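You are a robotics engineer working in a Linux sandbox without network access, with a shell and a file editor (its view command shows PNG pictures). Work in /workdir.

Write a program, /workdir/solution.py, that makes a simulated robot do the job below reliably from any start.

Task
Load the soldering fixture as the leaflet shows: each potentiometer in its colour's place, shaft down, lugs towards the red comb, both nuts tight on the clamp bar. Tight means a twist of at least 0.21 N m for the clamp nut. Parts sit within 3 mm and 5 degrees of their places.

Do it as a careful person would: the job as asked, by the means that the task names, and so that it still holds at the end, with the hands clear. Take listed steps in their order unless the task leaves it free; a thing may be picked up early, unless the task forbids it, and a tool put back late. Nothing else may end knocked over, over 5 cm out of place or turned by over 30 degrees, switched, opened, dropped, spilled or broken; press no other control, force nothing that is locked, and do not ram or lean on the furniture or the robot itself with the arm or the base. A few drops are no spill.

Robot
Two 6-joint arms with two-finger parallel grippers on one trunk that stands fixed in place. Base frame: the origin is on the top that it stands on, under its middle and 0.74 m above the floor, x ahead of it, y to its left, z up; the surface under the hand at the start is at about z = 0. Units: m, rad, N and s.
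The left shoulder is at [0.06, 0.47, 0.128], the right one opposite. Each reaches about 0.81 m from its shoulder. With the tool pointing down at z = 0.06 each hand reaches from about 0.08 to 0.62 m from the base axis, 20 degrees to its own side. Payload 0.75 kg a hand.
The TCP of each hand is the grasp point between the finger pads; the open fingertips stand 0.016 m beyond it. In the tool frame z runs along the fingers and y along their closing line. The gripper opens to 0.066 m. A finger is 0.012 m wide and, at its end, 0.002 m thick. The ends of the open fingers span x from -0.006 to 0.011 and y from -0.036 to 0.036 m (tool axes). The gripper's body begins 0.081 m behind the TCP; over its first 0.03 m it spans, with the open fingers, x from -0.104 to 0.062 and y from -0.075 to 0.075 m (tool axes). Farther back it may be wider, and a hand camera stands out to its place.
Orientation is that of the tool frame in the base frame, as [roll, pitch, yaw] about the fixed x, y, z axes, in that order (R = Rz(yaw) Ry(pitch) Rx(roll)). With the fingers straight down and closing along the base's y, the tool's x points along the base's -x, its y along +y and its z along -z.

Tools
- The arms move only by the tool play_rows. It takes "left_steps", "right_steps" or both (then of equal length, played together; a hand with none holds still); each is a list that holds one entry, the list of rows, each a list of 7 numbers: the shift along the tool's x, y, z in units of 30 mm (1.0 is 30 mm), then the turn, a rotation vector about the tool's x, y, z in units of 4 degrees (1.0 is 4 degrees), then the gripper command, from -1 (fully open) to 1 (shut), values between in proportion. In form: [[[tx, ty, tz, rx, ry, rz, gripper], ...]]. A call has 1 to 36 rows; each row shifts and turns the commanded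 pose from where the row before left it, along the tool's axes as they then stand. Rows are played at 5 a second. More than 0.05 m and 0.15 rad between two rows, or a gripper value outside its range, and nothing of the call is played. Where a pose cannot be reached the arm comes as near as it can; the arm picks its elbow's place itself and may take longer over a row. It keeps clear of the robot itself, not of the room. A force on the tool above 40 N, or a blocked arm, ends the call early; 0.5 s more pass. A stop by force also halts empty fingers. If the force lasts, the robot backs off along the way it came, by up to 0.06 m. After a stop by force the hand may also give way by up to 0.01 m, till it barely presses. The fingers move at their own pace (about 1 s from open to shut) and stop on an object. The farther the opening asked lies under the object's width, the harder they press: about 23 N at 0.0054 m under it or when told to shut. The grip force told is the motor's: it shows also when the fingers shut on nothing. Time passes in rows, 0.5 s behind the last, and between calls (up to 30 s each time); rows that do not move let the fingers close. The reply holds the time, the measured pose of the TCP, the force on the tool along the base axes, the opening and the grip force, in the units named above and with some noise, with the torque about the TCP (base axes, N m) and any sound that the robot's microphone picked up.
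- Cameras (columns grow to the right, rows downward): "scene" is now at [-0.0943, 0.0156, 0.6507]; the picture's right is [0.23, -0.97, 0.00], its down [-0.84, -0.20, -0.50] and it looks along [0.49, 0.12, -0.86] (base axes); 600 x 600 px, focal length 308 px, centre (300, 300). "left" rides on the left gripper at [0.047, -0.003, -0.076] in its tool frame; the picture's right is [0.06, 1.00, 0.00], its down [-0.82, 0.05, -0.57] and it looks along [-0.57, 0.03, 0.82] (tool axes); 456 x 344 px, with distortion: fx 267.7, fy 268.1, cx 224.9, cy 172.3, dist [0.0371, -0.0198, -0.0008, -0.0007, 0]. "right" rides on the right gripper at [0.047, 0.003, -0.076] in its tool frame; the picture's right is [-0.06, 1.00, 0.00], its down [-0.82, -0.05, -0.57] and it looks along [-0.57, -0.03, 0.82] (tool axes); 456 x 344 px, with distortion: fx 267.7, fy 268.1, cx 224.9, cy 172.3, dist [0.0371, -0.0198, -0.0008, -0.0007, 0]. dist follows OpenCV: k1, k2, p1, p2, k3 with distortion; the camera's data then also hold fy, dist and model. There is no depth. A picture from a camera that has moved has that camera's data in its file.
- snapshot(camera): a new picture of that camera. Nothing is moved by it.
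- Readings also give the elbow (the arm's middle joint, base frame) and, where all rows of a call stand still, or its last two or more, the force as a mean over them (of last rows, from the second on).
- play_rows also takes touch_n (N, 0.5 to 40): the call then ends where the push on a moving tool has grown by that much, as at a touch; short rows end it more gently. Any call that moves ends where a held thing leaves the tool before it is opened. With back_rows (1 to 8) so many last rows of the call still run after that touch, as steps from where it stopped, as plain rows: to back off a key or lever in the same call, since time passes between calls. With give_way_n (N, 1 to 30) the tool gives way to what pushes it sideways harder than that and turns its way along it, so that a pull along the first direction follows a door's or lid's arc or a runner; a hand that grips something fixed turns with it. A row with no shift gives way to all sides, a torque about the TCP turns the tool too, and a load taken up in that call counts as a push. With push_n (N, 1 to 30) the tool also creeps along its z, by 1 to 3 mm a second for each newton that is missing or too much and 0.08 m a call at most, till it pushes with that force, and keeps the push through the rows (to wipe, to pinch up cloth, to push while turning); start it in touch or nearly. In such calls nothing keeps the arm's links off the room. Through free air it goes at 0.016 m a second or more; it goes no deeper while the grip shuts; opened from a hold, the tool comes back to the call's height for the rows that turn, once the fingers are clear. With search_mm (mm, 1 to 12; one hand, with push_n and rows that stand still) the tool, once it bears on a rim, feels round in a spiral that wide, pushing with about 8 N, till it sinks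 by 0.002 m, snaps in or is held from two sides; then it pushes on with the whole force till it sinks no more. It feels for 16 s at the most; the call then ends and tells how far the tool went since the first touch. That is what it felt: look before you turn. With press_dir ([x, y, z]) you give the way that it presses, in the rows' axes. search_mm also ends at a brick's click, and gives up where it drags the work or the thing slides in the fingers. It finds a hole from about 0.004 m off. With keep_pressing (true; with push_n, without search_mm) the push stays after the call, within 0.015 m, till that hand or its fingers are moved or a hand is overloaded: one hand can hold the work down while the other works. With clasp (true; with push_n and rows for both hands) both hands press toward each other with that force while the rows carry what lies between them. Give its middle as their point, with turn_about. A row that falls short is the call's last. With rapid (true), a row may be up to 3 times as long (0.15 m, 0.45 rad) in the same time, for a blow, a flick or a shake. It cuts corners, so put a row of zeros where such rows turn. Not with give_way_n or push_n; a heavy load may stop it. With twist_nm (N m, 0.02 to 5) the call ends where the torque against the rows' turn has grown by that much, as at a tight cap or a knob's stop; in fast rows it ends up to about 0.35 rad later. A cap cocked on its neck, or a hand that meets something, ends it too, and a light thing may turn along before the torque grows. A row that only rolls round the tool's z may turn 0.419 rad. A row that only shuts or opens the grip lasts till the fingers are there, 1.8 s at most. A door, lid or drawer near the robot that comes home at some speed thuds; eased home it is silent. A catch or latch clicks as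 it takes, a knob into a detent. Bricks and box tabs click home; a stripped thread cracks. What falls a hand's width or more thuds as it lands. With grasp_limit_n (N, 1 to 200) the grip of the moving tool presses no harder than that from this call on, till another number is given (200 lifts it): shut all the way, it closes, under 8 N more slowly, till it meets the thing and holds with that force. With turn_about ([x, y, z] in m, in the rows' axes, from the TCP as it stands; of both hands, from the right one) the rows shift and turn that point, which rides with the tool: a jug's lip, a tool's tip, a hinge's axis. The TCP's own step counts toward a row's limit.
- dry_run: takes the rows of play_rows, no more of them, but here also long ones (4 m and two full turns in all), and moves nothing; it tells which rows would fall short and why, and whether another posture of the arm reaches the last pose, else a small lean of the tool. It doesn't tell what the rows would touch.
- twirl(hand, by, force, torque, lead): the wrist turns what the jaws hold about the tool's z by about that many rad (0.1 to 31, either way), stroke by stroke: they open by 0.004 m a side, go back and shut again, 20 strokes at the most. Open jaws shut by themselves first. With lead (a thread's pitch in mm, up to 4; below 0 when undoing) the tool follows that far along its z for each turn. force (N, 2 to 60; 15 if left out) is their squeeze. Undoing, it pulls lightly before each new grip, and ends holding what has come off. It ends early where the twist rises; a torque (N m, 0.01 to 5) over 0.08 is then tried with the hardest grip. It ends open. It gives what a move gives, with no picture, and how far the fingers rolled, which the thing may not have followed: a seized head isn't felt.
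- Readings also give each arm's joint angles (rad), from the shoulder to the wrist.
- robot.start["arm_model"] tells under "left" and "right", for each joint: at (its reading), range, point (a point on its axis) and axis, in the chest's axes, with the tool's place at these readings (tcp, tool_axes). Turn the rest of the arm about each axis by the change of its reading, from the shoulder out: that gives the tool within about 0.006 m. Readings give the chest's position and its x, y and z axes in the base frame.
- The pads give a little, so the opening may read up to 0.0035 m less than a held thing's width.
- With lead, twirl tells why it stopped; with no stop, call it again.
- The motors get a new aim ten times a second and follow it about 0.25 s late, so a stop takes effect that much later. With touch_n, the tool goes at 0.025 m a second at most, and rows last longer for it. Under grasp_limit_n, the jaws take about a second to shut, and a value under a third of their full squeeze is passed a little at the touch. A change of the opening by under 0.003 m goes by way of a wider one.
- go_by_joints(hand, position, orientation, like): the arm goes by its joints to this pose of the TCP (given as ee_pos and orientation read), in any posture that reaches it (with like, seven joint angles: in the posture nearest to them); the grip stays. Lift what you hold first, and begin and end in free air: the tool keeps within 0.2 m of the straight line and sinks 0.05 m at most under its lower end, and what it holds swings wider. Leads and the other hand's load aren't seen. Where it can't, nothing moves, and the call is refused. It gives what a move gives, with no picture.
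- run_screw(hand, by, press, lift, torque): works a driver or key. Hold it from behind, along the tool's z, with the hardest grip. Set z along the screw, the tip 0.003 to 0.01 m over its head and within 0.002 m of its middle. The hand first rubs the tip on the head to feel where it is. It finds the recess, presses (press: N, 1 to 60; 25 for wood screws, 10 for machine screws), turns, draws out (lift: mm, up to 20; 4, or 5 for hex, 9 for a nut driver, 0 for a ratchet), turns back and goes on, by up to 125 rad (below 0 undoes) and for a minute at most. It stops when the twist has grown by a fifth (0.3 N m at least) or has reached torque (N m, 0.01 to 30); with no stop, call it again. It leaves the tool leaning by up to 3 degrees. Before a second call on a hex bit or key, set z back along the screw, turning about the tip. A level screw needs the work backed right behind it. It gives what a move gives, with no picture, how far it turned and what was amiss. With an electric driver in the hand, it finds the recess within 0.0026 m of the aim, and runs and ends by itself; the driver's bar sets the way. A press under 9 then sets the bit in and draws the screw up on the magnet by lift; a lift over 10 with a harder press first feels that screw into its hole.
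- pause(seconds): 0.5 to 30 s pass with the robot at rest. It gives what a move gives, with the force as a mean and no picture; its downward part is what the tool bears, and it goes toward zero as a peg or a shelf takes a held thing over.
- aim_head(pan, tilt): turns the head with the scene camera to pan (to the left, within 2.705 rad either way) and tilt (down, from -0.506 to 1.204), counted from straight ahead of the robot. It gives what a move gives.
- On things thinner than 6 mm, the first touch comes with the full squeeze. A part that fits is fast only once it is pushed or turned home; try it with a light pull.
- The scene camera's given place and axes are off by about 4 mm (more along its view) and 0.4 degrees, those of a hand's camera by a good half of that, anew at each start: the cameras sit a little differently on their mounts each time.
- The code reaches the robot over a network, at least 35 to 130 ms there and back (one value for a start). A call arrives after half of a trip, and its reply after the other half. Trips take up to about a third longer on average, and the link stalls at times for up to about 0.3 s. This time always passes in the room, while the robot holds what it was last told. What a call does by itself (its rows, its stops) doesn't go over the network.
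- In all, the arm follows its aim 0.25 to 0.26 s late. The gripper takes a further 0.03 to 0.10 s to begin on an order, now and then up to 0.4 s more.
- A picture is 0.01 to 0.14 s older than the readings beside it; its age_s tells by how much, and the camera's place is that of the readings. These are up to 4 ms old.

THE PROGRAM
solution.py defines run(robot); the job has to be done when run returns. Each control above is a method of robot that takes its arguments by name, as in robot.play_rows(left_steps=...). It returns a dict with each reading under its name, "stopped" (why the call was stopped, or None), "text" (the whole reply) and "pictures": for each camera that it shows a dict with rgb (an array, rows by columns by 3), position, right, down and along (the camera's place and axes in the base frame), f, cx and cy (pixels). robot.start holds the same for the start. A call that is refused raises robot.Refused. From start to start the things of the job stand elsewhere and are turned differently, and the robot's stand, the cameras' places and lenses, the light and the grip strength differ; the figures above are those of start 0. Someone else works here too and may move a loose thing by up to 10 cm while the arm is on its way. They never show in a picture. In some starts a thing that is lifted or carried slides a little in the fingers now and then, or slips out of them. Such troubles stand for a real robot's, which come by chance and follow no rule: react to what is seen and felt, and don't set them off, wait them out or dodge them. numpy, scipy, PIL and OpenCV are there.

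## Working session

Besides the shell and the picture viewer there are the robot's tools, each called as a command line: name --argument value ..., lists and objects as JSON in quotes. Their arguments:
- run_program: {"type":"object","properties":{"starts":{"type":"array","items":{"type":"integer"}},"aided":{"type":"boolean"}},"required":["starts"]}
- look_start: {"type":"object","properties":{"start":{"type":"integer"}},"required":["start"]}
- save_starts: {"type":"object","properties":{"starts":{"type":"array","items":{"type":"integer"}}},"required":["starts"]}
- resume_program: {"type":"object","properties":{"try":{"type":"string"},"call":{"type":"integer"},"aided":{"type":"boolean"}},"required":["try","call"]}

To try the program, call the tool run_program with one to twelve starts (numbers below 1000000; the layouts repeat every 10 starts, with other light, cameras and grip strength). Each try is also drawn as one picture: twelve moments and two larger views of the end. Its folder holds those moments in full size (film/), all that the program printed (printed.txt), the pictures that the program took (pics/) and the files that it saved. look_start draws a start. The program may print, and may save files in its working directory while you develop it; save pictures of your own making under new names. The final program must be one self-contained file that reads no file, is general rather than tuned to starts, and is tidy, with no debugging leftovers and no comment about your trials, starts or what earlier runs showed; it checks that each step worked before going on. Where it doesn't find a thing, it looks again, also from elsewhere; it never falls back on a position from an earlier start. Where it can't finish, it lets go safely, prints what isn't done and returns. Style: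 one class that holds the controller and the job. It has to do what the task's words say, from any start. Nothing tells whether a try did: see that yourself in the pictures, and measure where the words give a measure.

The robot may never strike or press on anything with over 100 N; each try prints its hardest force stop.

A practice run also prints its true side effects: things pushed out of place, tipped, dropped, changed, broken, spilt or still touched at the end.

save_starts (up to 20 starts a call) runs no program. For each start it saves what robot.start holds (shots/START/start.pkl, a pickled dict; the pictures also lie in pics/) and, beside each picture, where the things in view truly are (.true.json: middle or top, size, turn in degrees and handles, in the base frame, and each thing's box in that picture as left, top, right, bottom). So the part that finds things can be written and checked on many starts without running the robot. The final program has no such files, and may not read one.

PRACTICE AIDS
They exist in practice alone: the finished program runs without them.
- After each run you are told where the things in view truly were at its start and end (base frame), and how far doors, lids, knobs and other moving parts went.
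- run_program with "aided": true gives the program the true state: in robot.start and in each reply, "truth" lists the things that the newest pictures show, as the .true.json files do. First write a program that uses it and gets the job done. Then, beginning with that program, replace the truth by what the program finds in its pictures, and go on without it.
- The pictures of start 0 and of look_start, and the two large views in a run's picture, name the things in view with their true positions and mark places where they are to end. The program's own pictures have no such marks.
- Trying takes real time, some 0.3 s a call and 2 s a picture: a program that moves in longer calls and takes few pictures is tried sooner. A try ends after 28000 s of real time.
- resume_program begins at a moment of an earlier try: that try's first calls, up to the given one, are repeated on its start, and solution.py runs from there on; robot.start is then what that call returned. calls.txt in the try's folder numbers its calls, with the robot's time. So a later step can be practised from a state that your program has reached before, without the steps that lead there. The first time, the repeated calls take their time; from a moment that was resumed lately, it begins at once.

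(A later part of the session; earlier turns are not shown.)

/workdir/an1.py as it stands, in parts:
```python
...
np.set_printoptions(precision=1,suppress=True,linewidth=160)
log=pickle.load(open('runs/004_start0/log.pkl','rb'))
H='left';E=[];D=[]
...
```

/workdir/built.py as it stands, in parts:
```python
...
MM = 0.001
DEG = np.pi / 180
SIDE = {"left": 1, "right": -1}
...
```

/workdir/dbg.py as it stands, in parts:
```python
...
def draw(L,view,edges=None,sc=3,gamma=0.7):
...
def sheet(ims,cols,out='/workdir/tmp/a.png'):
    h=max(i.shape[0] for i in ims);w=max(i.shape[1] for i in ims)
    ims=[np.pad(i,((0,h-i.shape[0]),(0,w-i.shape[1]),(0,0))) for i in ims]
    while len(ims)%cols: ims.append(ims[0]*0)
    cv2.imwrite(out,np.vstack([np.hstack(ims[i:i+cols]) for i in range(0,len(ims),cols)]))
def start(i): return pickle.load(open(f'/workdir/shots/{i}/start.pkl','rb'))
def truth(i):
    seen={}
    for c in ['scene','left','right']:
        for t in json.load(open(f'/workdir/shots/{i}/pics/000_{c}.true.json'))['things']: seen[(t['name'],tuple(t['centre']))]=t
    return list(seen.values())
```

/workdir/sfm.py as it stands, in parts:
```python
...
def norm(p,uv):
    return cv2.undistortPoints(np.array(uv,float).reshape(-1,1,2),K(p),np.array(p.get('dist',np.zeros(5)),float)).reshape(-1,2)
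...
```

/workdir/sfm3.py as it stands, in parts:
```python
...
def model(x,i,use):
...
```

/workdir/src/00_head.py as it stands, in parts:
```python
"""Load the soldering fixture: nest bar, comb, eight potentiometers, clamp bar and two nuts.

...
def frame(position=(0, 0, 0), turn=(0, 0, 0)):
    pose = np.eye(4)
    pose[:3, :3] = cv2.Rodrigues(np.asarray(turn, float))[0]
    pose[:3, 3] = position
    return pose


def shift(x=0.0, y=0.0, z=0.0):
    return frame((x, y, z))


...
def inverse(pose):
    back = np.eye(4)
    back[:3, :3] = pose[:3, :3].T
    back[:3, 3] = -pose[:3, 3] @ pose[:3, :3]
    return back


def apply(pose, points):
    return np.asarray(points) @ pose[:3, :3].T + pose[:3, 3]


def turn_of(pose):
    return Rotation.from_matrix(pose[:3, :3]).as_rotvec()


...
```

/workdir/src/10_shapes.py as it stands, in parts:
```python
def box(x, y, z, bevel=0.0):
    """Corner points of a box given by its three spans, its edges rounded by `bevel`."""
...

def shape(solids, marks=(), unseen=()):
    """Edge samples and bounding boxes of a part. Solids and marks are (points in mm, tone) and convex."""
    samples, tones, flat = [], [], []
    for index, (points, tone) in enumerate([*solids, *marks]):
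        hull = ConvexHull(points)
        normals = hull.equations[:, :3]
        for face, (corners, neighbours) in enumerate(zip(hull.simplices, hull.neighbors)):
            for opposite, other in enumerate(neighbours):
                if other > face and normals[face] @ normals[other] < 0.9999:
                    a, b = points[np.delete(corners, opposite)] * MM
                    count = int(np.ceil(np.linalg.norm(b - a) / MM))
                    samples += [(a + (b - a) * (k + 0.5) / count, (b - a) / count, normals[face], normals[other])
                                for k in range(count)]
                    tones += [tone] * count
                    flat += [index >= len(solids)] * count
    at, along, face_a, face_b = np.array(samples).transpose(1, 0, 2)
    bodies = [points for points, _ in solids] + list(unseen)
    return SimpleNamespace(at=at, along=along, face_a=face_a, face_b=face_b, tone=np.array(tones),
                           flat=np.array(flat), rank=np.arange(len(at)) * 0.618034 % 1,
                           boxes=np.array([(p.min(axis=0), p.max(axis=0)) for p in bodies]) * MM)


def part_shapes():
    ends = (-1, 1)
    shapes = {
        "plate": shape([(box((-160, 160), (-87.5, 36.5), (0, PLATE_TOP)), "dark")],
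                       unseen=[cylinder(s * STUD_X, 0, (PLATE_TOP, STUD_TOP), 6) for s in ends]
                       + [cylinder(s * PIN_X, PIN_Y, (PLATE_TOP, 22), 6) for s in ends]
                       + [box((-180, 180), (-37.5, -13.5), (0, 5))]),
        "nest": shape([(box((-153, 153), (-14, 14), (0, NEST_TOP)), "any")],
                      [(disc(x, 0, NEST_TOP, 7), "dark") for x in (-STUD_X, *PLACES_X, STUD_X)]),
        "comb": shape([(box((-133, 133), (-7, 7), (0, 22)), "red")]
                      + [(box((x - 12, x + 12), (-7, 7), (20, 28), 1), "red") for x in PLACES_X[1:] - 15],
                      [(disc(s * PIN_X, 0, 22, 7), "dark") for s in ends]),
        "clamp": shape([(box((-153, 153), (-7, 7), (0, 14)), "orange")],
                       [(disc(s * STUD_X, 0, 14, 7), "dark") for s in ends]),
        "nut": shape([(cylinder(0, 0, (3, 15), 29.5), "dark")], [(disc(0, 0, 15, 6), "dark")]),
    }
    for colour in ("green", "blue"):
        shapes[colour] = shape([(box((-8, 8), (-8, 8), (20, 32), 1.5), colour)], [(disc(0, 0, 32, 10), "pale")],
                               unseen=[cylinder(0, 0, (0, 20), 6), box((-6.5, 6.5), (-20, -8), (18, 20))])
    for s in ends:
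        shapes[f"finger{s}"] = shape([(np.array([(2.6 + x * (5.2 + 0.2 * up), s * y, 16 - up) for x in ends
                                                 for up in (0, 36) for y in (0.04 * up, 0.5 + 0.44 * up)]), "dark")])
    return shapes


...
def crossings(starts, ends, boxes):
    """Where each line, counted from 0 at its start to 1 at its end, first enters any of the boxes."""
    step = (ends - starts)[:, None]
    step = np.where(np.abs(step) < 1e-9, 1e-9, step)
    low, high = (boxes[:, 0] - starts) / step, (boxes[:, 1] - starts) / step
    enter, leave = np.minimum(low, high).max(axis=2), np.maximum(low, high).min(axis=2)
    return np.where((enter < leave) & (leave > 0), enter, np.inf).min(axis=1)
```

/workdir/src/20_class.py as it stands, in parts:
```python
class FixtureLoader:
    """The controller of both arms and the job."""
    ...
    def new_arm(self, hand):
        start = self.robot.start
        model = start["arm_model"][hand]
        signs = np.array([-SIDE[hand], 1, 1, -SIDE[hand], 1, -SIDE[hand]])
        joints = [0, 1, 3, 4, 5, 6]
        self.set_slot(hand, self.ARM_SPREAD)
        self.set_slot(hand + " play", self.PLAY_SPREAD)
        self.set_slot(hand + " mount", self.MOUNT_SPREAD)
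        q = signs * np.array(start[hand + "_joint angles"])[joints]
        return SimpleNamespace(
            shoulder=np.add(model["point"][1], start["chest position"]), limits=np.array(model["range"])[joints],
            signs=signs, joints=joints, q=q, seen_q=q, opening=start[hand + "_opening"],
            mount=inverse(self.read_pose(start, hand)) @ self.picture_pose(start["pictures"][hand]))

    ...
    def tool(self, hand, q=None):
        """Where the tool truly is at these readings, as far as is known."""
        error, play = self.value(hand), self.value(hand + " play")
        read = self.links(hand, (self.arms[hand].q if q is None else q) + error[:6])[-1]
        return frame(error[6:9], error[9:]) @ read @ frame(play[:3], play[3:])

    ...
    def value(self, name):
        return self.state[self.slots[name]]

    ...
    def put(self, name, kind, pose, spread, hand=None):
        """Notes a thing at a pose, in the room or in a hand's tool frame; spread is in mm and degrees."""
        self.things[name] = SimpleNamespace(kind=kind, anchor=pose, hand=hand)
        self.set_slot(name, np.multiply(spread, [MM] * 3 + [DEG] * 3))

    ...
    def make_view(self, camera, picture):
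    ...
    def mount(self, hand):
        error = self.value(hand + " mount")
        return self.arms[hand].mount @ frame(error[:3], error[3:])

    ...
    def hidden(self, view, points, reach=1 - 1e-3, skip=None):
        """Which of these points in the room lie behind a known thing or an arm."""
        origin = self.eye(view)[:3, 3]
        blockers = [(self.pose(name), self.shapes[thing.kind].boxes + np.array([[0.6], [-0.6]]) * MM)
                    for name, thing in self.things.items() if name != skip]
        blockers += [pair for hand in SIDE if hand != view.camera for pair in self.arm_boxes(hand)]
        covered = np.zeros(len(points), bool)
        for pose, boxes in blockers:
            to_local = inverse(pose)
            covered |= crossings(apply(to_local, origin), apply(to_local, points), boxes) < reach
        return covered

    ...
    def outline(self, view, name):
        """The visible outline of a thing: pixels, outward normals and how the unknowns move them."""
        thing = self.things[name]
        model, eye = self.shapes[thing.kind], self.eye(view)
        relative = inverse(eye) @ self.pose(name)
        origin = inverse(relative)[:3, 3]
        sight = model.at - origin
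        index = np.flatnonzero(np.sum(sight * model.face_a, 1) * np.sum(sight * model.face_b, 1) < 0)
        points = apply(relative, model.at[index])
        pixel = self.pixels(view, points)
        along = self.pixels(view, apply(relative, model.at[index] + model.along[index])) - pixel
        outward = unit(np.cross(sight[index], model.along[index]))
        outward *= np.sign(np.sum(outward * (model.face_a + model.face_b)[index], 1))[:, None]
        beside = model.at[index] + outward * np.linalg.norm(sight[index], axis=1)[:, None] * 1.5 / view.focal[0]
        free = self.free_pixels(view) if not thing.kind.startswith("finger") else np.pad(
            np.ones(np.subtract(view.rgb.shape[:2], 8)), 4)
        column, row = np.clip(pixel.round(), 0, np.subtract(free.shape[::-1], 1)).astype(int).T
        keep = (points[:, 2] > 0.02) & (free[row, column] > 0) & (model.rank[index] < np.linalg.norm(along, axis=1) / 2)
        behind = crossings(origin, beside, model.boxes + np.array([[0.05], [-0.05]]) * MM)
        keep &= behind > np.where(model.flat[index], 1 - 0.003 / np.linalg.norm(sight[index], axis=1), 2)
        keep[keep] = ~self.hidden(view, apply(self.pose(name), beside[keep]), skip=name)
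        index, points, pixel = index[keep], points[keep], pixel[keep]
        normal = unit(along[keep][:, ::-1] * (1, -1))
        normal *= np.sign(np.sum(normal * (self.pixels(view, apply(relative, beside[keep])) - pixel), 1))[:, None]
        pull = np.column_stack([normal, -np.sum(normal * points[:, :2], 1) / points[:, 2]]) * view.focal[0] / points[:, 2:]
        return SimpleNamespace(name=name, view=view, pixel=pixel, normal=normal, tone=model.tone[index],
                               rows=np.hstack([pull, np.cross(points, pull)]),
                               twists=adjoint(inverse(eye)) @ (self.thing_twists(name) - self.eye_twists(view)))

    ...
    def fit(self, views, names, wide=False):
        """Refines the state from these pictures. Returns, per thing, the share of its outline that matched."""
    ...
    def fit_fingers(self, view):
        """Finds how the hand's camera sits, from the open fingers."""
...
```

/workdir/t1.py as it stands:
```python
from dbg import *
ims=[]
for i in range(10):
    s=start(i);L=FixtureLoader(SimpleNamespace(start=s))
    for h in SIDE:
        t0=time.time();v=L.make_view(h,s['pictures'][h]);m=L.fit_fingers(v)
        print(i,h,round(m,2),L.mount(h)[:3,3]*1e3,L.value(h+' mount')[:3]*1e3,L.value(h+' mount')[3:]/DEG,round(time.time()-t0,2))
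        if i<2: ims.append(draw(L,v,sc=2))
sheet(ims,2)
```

View /workdir/tmp/a.png

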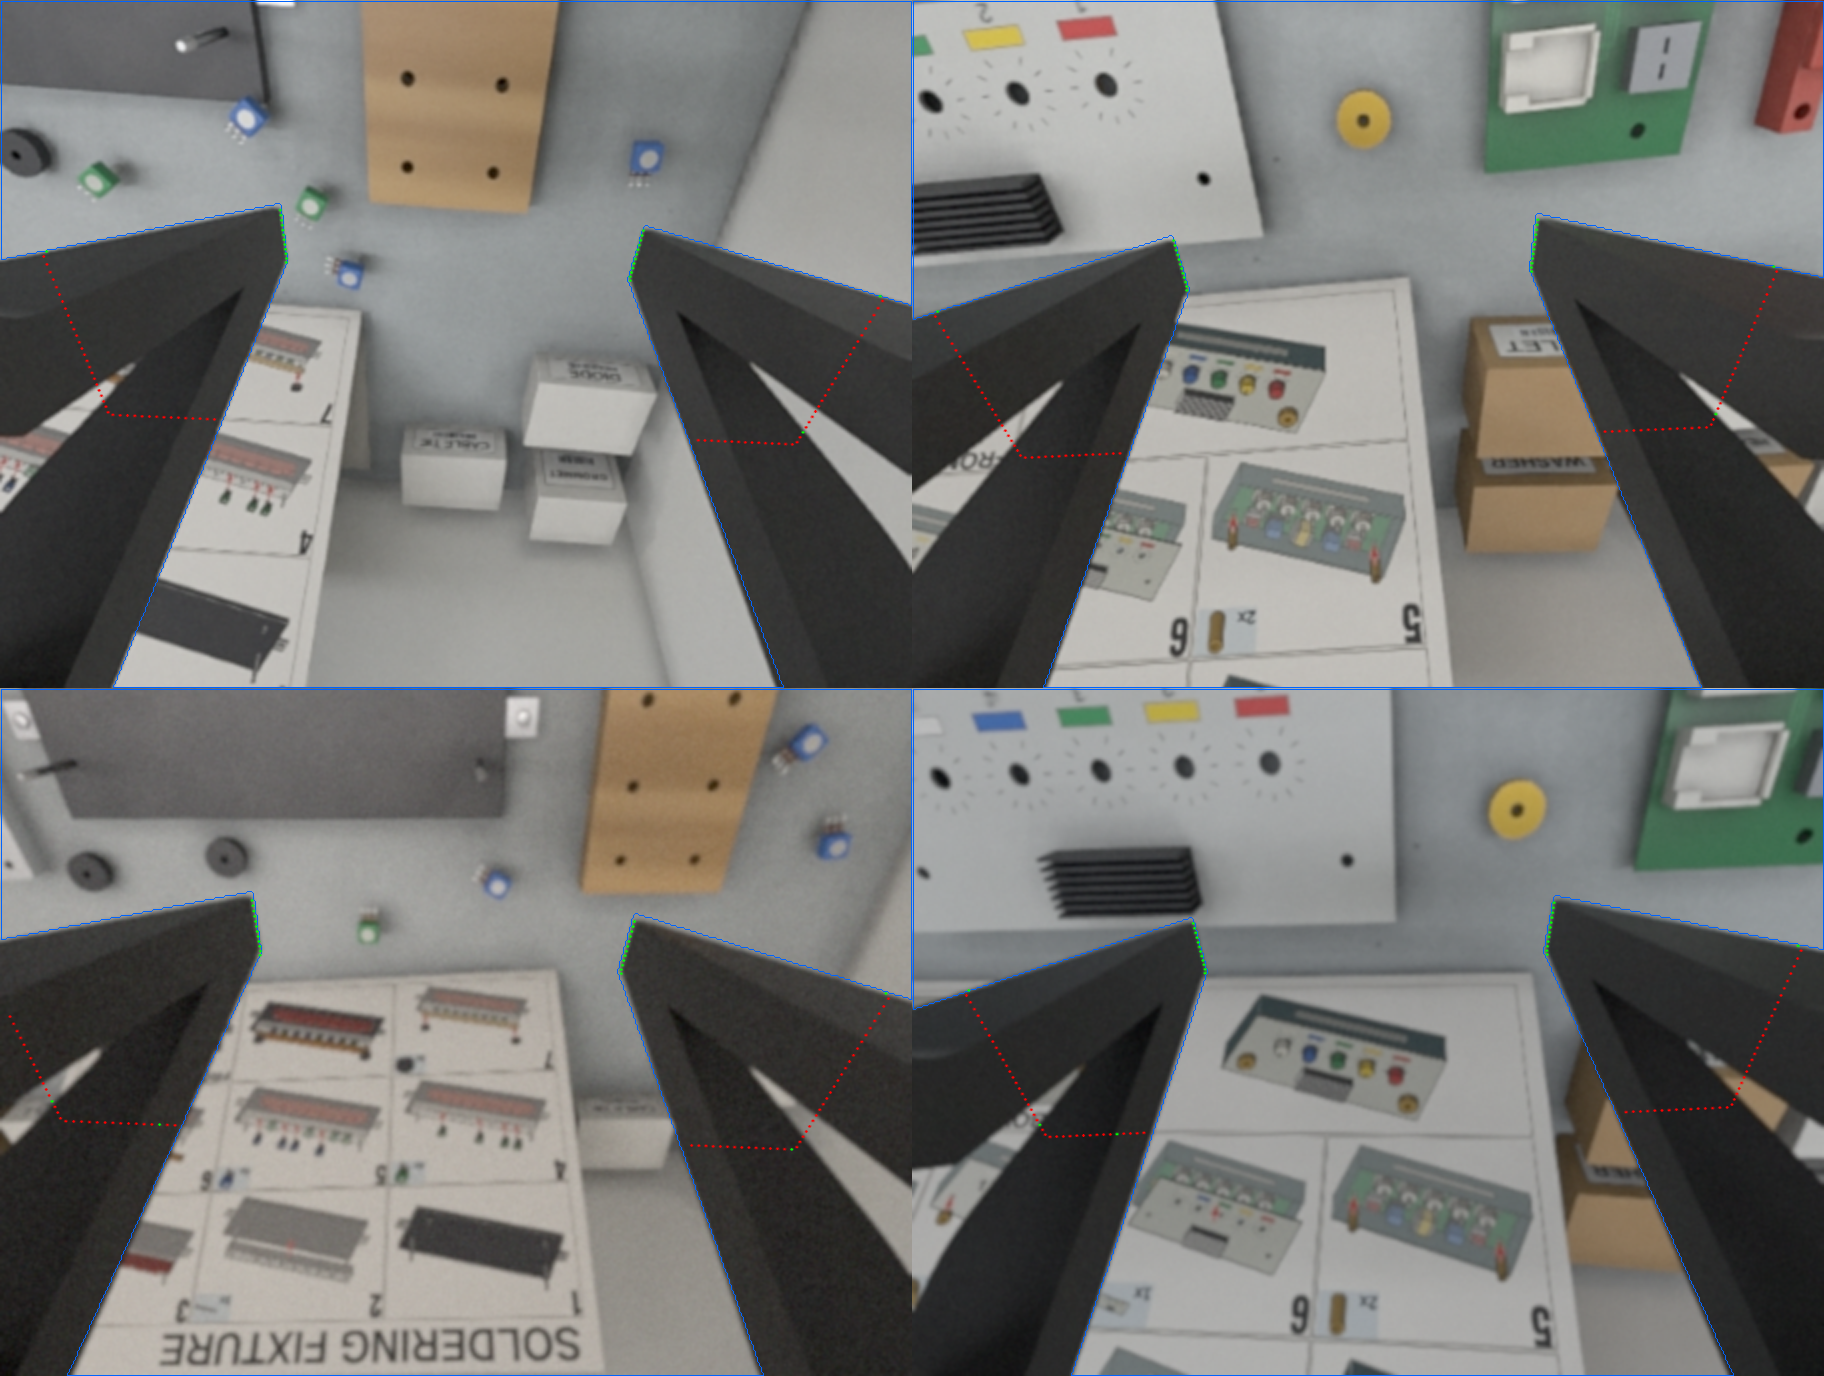

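```bash
cd /workdir; python3 - <<'EOF'
import re
def sub(f,a,b,n=1):
    s=open(f).read();assert a in s,(f,a);open(f,'w').write(s.replace(a,b) if n==0 else s.replace(a,b,n))
f='src/10_shapes.py'
sub(f,'''def shape(solids, marks=(), unseen=()):''','''def shape(solids, marks=(), unseen=(), above=-np.inf):''')
sub(f,"samples, tones, flat = [], [], []","samples, tones, owners = [], [], []")
sub(f,'''                if other > face and normals[face] @ normals[other] < 0.9999:
                    a, b = points[np.delete(corners, opposite)] * MM
''','''                a, b = points[np.delete(corners, opposite)] * MM
                if other > face and normals[face] @ normals[other] < 0.9999 and max(a[2], b[2]) > above:
''')
sub(f,"flat += [index >= len(solids)] * count","owners += [index if index < len(solids) else -1] * count")
sub(f,"flat=np.array(flat)","owner=np.array(owners)")
sub(f,'''0.5 + 0.44 * up)]), "dark")])''','''0.5 + 0.44 * up)]), "dark")],
                                     above=0)''')
sub(f,'''"""Where each line, counted from 0 at its start to 1 at its end, first enters any of the boxes."""''','''"""Where each line, counted from 0 at its start to 1 at its end, enters each box."""''')
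sub(f,"enter, np.inf).min(axis=1)","enter, np.inf)")
f='src/20_class.py'
sub(f,"apply(to_local, points), boxes) < reach","apply(to_local, points), boxes).min(axis=1) < reach")
sub(f,'''        keep &= behind > np.where(model.flat[index], 1 - 0.003 / np.linalg.norm(sight[index], axis=1), 2)
''','''        behind[model.owner[index, None] == np.arange(len(model.boxes))] = np.inf
        keep &= behind.min(axis=1) > np.where(model.owner[index] < 0, 0.98, 2)
''')
EOF
cat > ed.py <<'EOF'
def sub(f,a,b,n=1):
    f='/workdir/src/'+f if '/' not in f else f
    s=open(f).read();assert a in s,(f,a);open(f,'w').write(s.replace(a,b) if n==0 else s.replace(a,b,n))
EOF
python3 t1.py
cat > t2.py <<'EOF'
from dbg import *
log=pickle.load(open('runs/004_start0/log.pkl','rb'))
s=start(0);L=FixtureLoader(SimpleNamespace(start=s))
for h in SIDE: L.fit_fingers(L.make_view(h,s['pictures'][h]))
L.put('plate','plate',frame((0.2985,0.129,0),(0,0,-np.pi/2)),[5,5,0.01,0.01,0.01,1])
names=['plate']
for t in truth(0):
    a=t['yaw']*DEG;k={'nest bar':'nest','clamp bar':'clamp','lead comb':'comb','clamp nut':'nut'}.get(t['name'],t['name'].split()[0])
    if k not in L.shapes: continue
    n=k if k in('nest','comb','clamp') else k+str(len(names))
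    L.put(n,k,frame((*t['centre'][:2],0),(0,0,a))@shift(y=0.006 if k in('green','blue') else 0),[1,1,0.01,0.01,0.01,1],None);names.append(n)
v=L.make_view('scene',s['pictures']['scene']);print(L.fit([v],names,True));print(L.value('scene')*1e3)
cv2.imwrite('tmp/b.png',draw(L,v,sc=4)[800:1750,400:2000])
ims=[]
for tag,r,k in log:
    if tag!='snap':continue
    t0=time.time();v=L.make_view('left',r['pictures']['left']);T0=L.tool('left');m=L.fit([v],names,True)
    d=inverse(T0)@L.tool('left')
    print(' '.join(f'{k[:2]}{x:.2f}' for k,x in m.items() if x),'| jump',d[:3,3]*1e3,turn_of(d)/DEG,'play',L.value('left play')[:3]*1e3,L.value('left play')[3:]/DEG,round(time.time()-t0,2))
    ims.append(draw(L,v,sc=2))
print(L.value('left')[:6]/DEG,L.value('left')[6:9]*1e3,L.value('left')[9:]/DEG,L.mount('left')[:3,3]*1e3)
for n in names: print(n,L.value(n)[:3]*1e3,L.value(n)[5]/DEG)
sheet([ims[i] for i in (0,3,9,11)],2)
EOF
python3 t2.py
```

```text
0 left 0.99 [ 44.85  -4.1  -77.95] [-1.96  2.67 -1.15] [ 0.11 -0.3  -0.08] 0.05
0 right 0.98 [ 46.09   3.6  -76.69] [ 0.13  1.65 -0.31] [0.26 0.11 0.05] 0.05
1 left 0.93 [ 43.4   -1.27 -73.07] [1.66 2.45 4.41] [0.09 0.05 0.01] 0.05
1 right 0.98 [ 46.03   1.03 -78.04] [-0.55  2.47 -1.63] [ 0.09 -0.18  0.01] 0.04
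2 left 0.99 [ 45.3   -0.94 -75.61] [2.63 0.63 0.27] [ 0.14  0.01 -0.05] 0.05
2 right 0.99 [ 46.64   1.43 -76.26] [-2.13  0.1  -0.74] [0.14 0.01 0.1 ] 0.05
3 left 0.95 [ 44.86  -3.14 -76.37] [0.14 3.14 1.08] [-0.11 -0.12 -0.04] 0.04
3 right 0.75 [ 44.72   3.55 -74.63] [1.83 1.14 1.96] [-0.16  0.07  0.11] 0.04
4 left 0.99 [ 45.18  -2.47 -75.68] [0.8  2.24 1.08] [ 0.14 -0.11 -0.12] 0.04
4 right 0.91 [ 49.75   3.8  -78.69] [ 1.46 -0.78 -4.35] [0.09 0.24 0.04] 0.04
5 left 0.96 [ 45.78  -4.47 -73.62] [-2.01  0.51  2.63] [ 0.22 -0.15 -0.03] 0.05
5 right 0.92 [ 48.95   1.42 -75.06] [-0.97 -1.13 -0.25] [ 0.16 -0.04  0.11] 0.05
6 left 0.98 [ 47.89  -3.02 -74.44] [ 0.93 -1.8   0.02] [ 0.15 -0.16 -0.24] 0.04
6 right 0.93 [ 45.95   3.09 -76.4 ] [-0.03  0.7  -1.07] [0.09 0.   0.15] 0.04
7 left 0.96 [ 41.39  -0.75 -71.99] [0.99 2.25 5.95] [-0.19  0.2   0.06] 0.04
7 right 0.77 [ 46.04  -0.31 -80.79] [-3.81  4.64 -3.21] [-0.07 -0.13 -0.1 ] 0.04
8 left 0.94 [ 46.81  -3.14 -79.55] [ 0.36  3.59 -2.7 ] [-0.01 -0.14 -0.28] 0.04
8 right 1.0 [ 45.2    2.19 -78.83] [ 0.3   3.15 -1.77] [-0.    0.1   0.13] 0.04
9 left 0.99 [ 48.91  -2.46 -77.04] [-0.63 -0.8  -2.48] [ 0.07 -0.03 -0.17] 0.04
9 right 0.81 [ 45.1    2.4  -74.46] [-0.57  1.81  2.4 ] [-0.02  0.03  0.31] 0.04
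{'plate': 1.0, 'nest': 0.8717948717948718, 'clamp': 0.9735099337748344, 'comb': 0.9329268292682927, 'green4': 0.9473684210526315, 'green5': 0.8571428571428571, 'blue6': 0.6470588235294118, 'green7': 0.5882352941176471, 'blue8': 0.7333333333333333, 'blue9': 0.35714285714285715, 'green10': 0.875, 'blue11': 0.8333333333333334, 'nut12': 1.0, 'nut13': 1.0}
[-1.19  0.11 -4.09  3.26  3.52 -1.55]
pl1.00 gr1.00 nu1.00 nu1.00 | jump [-0.97 -6.93  1.6 ] [3.25 0.27 0.96] play [-0.01  0.03  0.02] [0.01 0.   0.  ] 0.25
pl1.00 gr1.00 bl0.93 nu0.96 | jump [ 2.87 -2.5  -0.91] [-0.47 -0.79  0.15] play [ 0.32 -0.9  -0.35] [-0.13 -0.14 -0.05] 0.25
pl1.00 gr0.93 gr1.00 gr0.93 bl1.00 bl0.89 bl0.88 | jump [ 1.   -0.19  1.38] [-0.39 -0.14 -0.27] play [ 0.21 -0.16  0.31] [-0.1  -0.07 -0.04] 0.26
pl1.00 ne0.79 cl0.94 co0.88 gr1.00 bl1.00 nu1.00 | jump [0.22 0.33 0.01] [ 0.16 -0.4   0.13] play [-0.17  0.17 -0.06] [ 0.04 -0.16  0.03] 0.3
pl1.00 ne0.29 gr1.00 gr0.97 bl0.94 nu1.00 | jump [-0.2  -0.22  0.18] [-0.13  0.16 -0.09] play [-0.13  0.    0.15] [-0.07  0.1  -0.05] 0.25
pl1.00 gr1.00 nu1.00 | jump [1.24 1.12 0.34] [ 0.14 -0.11 -0.05] play [0.69 0.97 0.31] [ 0.12  0.   -0.03] 0.22
pl0.99 ne0.82 cl0.83 co0.80 gr1.00 bl1.00 nu0.97 nu0.94 | jump [-0.76  0.2  -0.91] [ 0.05 -0.24  0.1 ] play [-0.64  0.21 -0.58] [ 0.05 -0.15  0.09] 0.27
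pl0.98 ne0.50 bl1.00 nu1.00 | jump [-0.01  0.39  0.86] [-0.11  0.13 -0.15] play [-0.06  0.39  0.55] [-0.06  0.11 -0.12] 0.25
pl0.91 ne0.84 cl0.97 co0.79 gr1.00 nu0.93 nu0.98 | jump [-0.34  0.63  0.47] [-0.18 -0.27  0.19] play [-0.21  0.56  0.38] [-0.13 -0.15  0.13] 0.27
pl0.99 ne0.61 cl1.00 nu0.92 nu1.00 | jump [1.51 0.38 0.96] [ 0.06 -0.13  0.01] play [1.24 0.39 0.65] [ 0.02 -0.14 -0.  ] 0.25
pl1.00 ne0.67 cl0.98 gr1.00 nu1.00 nu1.00 | jump [0.99 0.53 0.08] [ 0.03 -0.12 -0.03] play [1.36 0.8  0.45] [ 0.05 -0.16 -0.01] 0.24
pl1.00 ne0.92 cl0.89 co0.76 gr1.00 bl0.98 nu0.97 nu1.00 | jump [0.08 0.5  0.17] [-0.04 -0.13  0.09] play [0.03 0.43 0.12] [-0.04 -0.1   0.08] 0.26
pl1.00 ne0.90 cl0.91 co0.77 gr0.94 bl0.97 nu1.00 nu0.95 | jump [-0.31  0.03 -0.06] [-0.03 -0.09  0.14] play [-0.32  0.02  0.  ] [-0.04 -0.08  0.14] 0.24
pl1.00 gr1.00 bl0.92 gr1.00 bl0.97 bl1.00 bl1.00 nu1.00 | jump [ 0.19 -0.18  1.08] [-0.02 -0.14 -0.02] play [ 0.11 -0.14  0.93] [-0.   -0.11 -0.01] 0.23
pl1.00 ne0.83 cl0.89 co0.72 gr1.00 nu0.98 | jump [ 0.19  0.77 -0.17] [ 0.01 -0.1  -0.03] play [ 0.22  0.68 -0.12] [ 0.01 -0.11 -0.03] 0.24
pl1.00 gr0.86 gr0.96 bl0.70 gr1.00 bl0.73 bl0.94 bl1.00 nu1.00 | jump [0.41 0.44 0.44] [-0.02 -0.1   0.01] play [0.31 0.43 0.36] [-0.   -0.08  0.02] 0.24
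pl0.97 ne0.87 cl0.93 co0.75 gr1.00 bl0.96 nu0.83 nu0.97 | jump [-0.03 -0.62 -0.21] [-0.16  0.01  0.03] play [ 0.02 -0.5  -0.16] [-0.13  0.    0.03] 0.26
pl0.99 gr0.91 gr0.93 bl0.74 bl0.94 bl1.00 nu1.00 | jump [-0.32 -0.24 -0.65] [ 0.02 -0.04  0.06] play [-0.23 -0.06 -0.44] [ 0.02 -0.04  0.05] 0.25
pl0.98 ne0.86 cl0.92 nu0.95 nu1.00 | jump [-0.25  0.72  0.14] [-0.04 -0.    0.12] play [-0.23  0.62  0.11] [-0.04  0.    0.11] 0.24
pl1.00 gr1.00 gr1.00 bl0.95 bl1.00 nu0.86 | jump [ 0.67 -0.15 -0.57] [ 0.07 -0.09  0.1 ] play [ 0.57 -0.08 -0.54] [ 0.08 -0.07  0.1 ] 0.24
pl1.00 ne0.70 cl0.96 co0.70 gr1.00 nu0.94 nu1.00 | jump [0.74 0.69 0.56] [ 0.09 -0.11  0.02] play [0.7  0.62 0.49] [ 0.07 -0.11  0.02] 0.26
pl0.98 gr0.97 gr1.00 bl0.97 bl0.98 bl0.92 nu0.81 | jump [0.41 0.14 0.87] [-0.06 -0.04 -0.12] play [0.4  0.18 0.82] [-0.04 -0.04 -0.11] 0.24
pl1.00 gr1.00 gr1.00 gr1.00 bl0.91 bl0.97 nu1.00 | jump [ 0.36 -0.32  0.11] [-0.05 -0.1  -0.  ] play [ 0.41 -0.28  0.26] [-0.06 -0.1  -0.02] 0.22
pl1.00 gr1.00 bl1.00 bl1.00 bl1.00 nu0.99 | jump [ 0.73  0.99 -0.39] [ 0.27 -0.    0.08] play [ 0.79  0.81 -0.33] [ 0.23 -0.01  0.08] 0.26
pl1.00 ne0.84 cl0.91 co0.74 gr1.00 nu1.00 nu0.96 | jump [-0.25  0.37 -0.11] [-0.07 -0.03  0.01] play [-0.18  0.37 -0.09] [-0.06 -0.03  0.01] 0.25
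pl0.96 ne0.83 cl0.92 bl0.71 nu1.00 | jump [0.52 0.26 0.35] [-0.13  0.01  0.05] play [0.48 0.24 0.32] [-0.13  0.02  0.04] 0.23
pl1.00 gr1.00 gr1.00 bl1.00 bl1.00 nu1.00 | jump [ 0.35 -0.15  0.32] [ 0.01 -0.11 -0.02] play [ 0.34 -0.12  0.29] [ 0.01 -0.1  -0.02] 0.24
pl1.00 ne0.82 cl0.89 co0.79 bl1.00 nu1.00 nu0.95 | jump [-0.91  0.24 -0.62] [0.05 0.02 0.06] play [-0.79  0.24 -0.47] [0.04 0.01 0.06] 0.24
pl0.99 gr0.92 gr0.98 bl0.94 bl1.00 nu1.00 | jump [0.37 0.92 0.61] [ 0.04 -0.11 -0.01] play [0.29 0.89 0.56] [ 0.04 -0.09  0.  ] 0.24
pl1.00 gr0.96 gr1.00 bl0.76 bl0.97 nu0.89 | jump [ 0.47  0.13 -0.51] [-0.04 -0.04  0.09] play [ 0.48  0.25 -0.44] [-0.04 -0.05  0.08] 0.22
pl0.99 gr1.00 gr1.00 bl0.98 bl1.00 | jump [0.28 0.59 0.64] [-0.02 -0.03 -0.03] play [0.31 0.57 0.57] [-0.02 -0.03 -0.02] 0.25
pl1.00 ne0.80 cl0.88 co0.76 gr1.00 nu1.00 nu0.97 | jump [-0.18  0.95 -0.15] [ 0.1  -0.02  0.04] play [-0.18  0.92 -0.12] [ 0.09 -0.02  0.04] 0.24
pl1.00 gr0.94 bl0.88 bl0.88 bl0.95 gr0.82 bl1.00 nu1.00 | jump [0.31 0.39 0.27] [ 0.02 -0.04  0.  ] play [0.26 0.47 0.24] [ 0.03 -0.04  0.01] 0.22
pl1.00 ne0.54 gr1.00 bl0.92 nu1.00 nu1.00 | jump [-0.42  0.19 -0.63] [0.14 0.11 0.  ] play [-0.36  0.22 -0.56] [0.14 0.1  0.01] 0.24
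pl1.00 ne0.80 cl0.98 co0.54 | jump [0.08 0.77 1.16] [-0.06 -0.07  0.07] play [0.06 0.73 1.09] [-0.07 -0.06  0.06] 0.26
[ 0.36 -0.21 -0.36 -1.97 -1.96  0.6 ] [-7.04  0.69 -3.57] [0.08 0.28 0.28] [ 45.26  -4.27 -77.42]
plate [-1.34  0.18  0.04] 0.031082881364537792
nest [ 0.6   0.61 -0.01] -0.15977598395284523
clamp [-0.06  0.7  -0.  ] 0.08083596726434082
comb [-0.12  0.64  0.  ] -0.23701565623405157
green4 [ 0.48 -0.55  0.  ] -0.05230444782831888
green5 [-0.37  0.11 -0.  ] -0.2645465854427541
blue6 [-0.68 -0.03  0.  ] -0.3036577435062726
green7 [-0.5   0.99 -0.01] -0.25231634767786315
blue8 [-0.71 -0.36 -0.  ] -0.10266024149813611
blue9 [-0.56 -0.12 -0.01] -0.06971873751393022
green10 [-1.08 -0.35 -0.  ] -0.10954901399738574
blue11 [-0.79  0.63 -0.01] 0.2571565800173243
nut12 [ 1.09 -0.06 -0.  ] 0.0591704889537249
nut13 [ 1.14  0.09 -0.01] 0.9465677696023497
```

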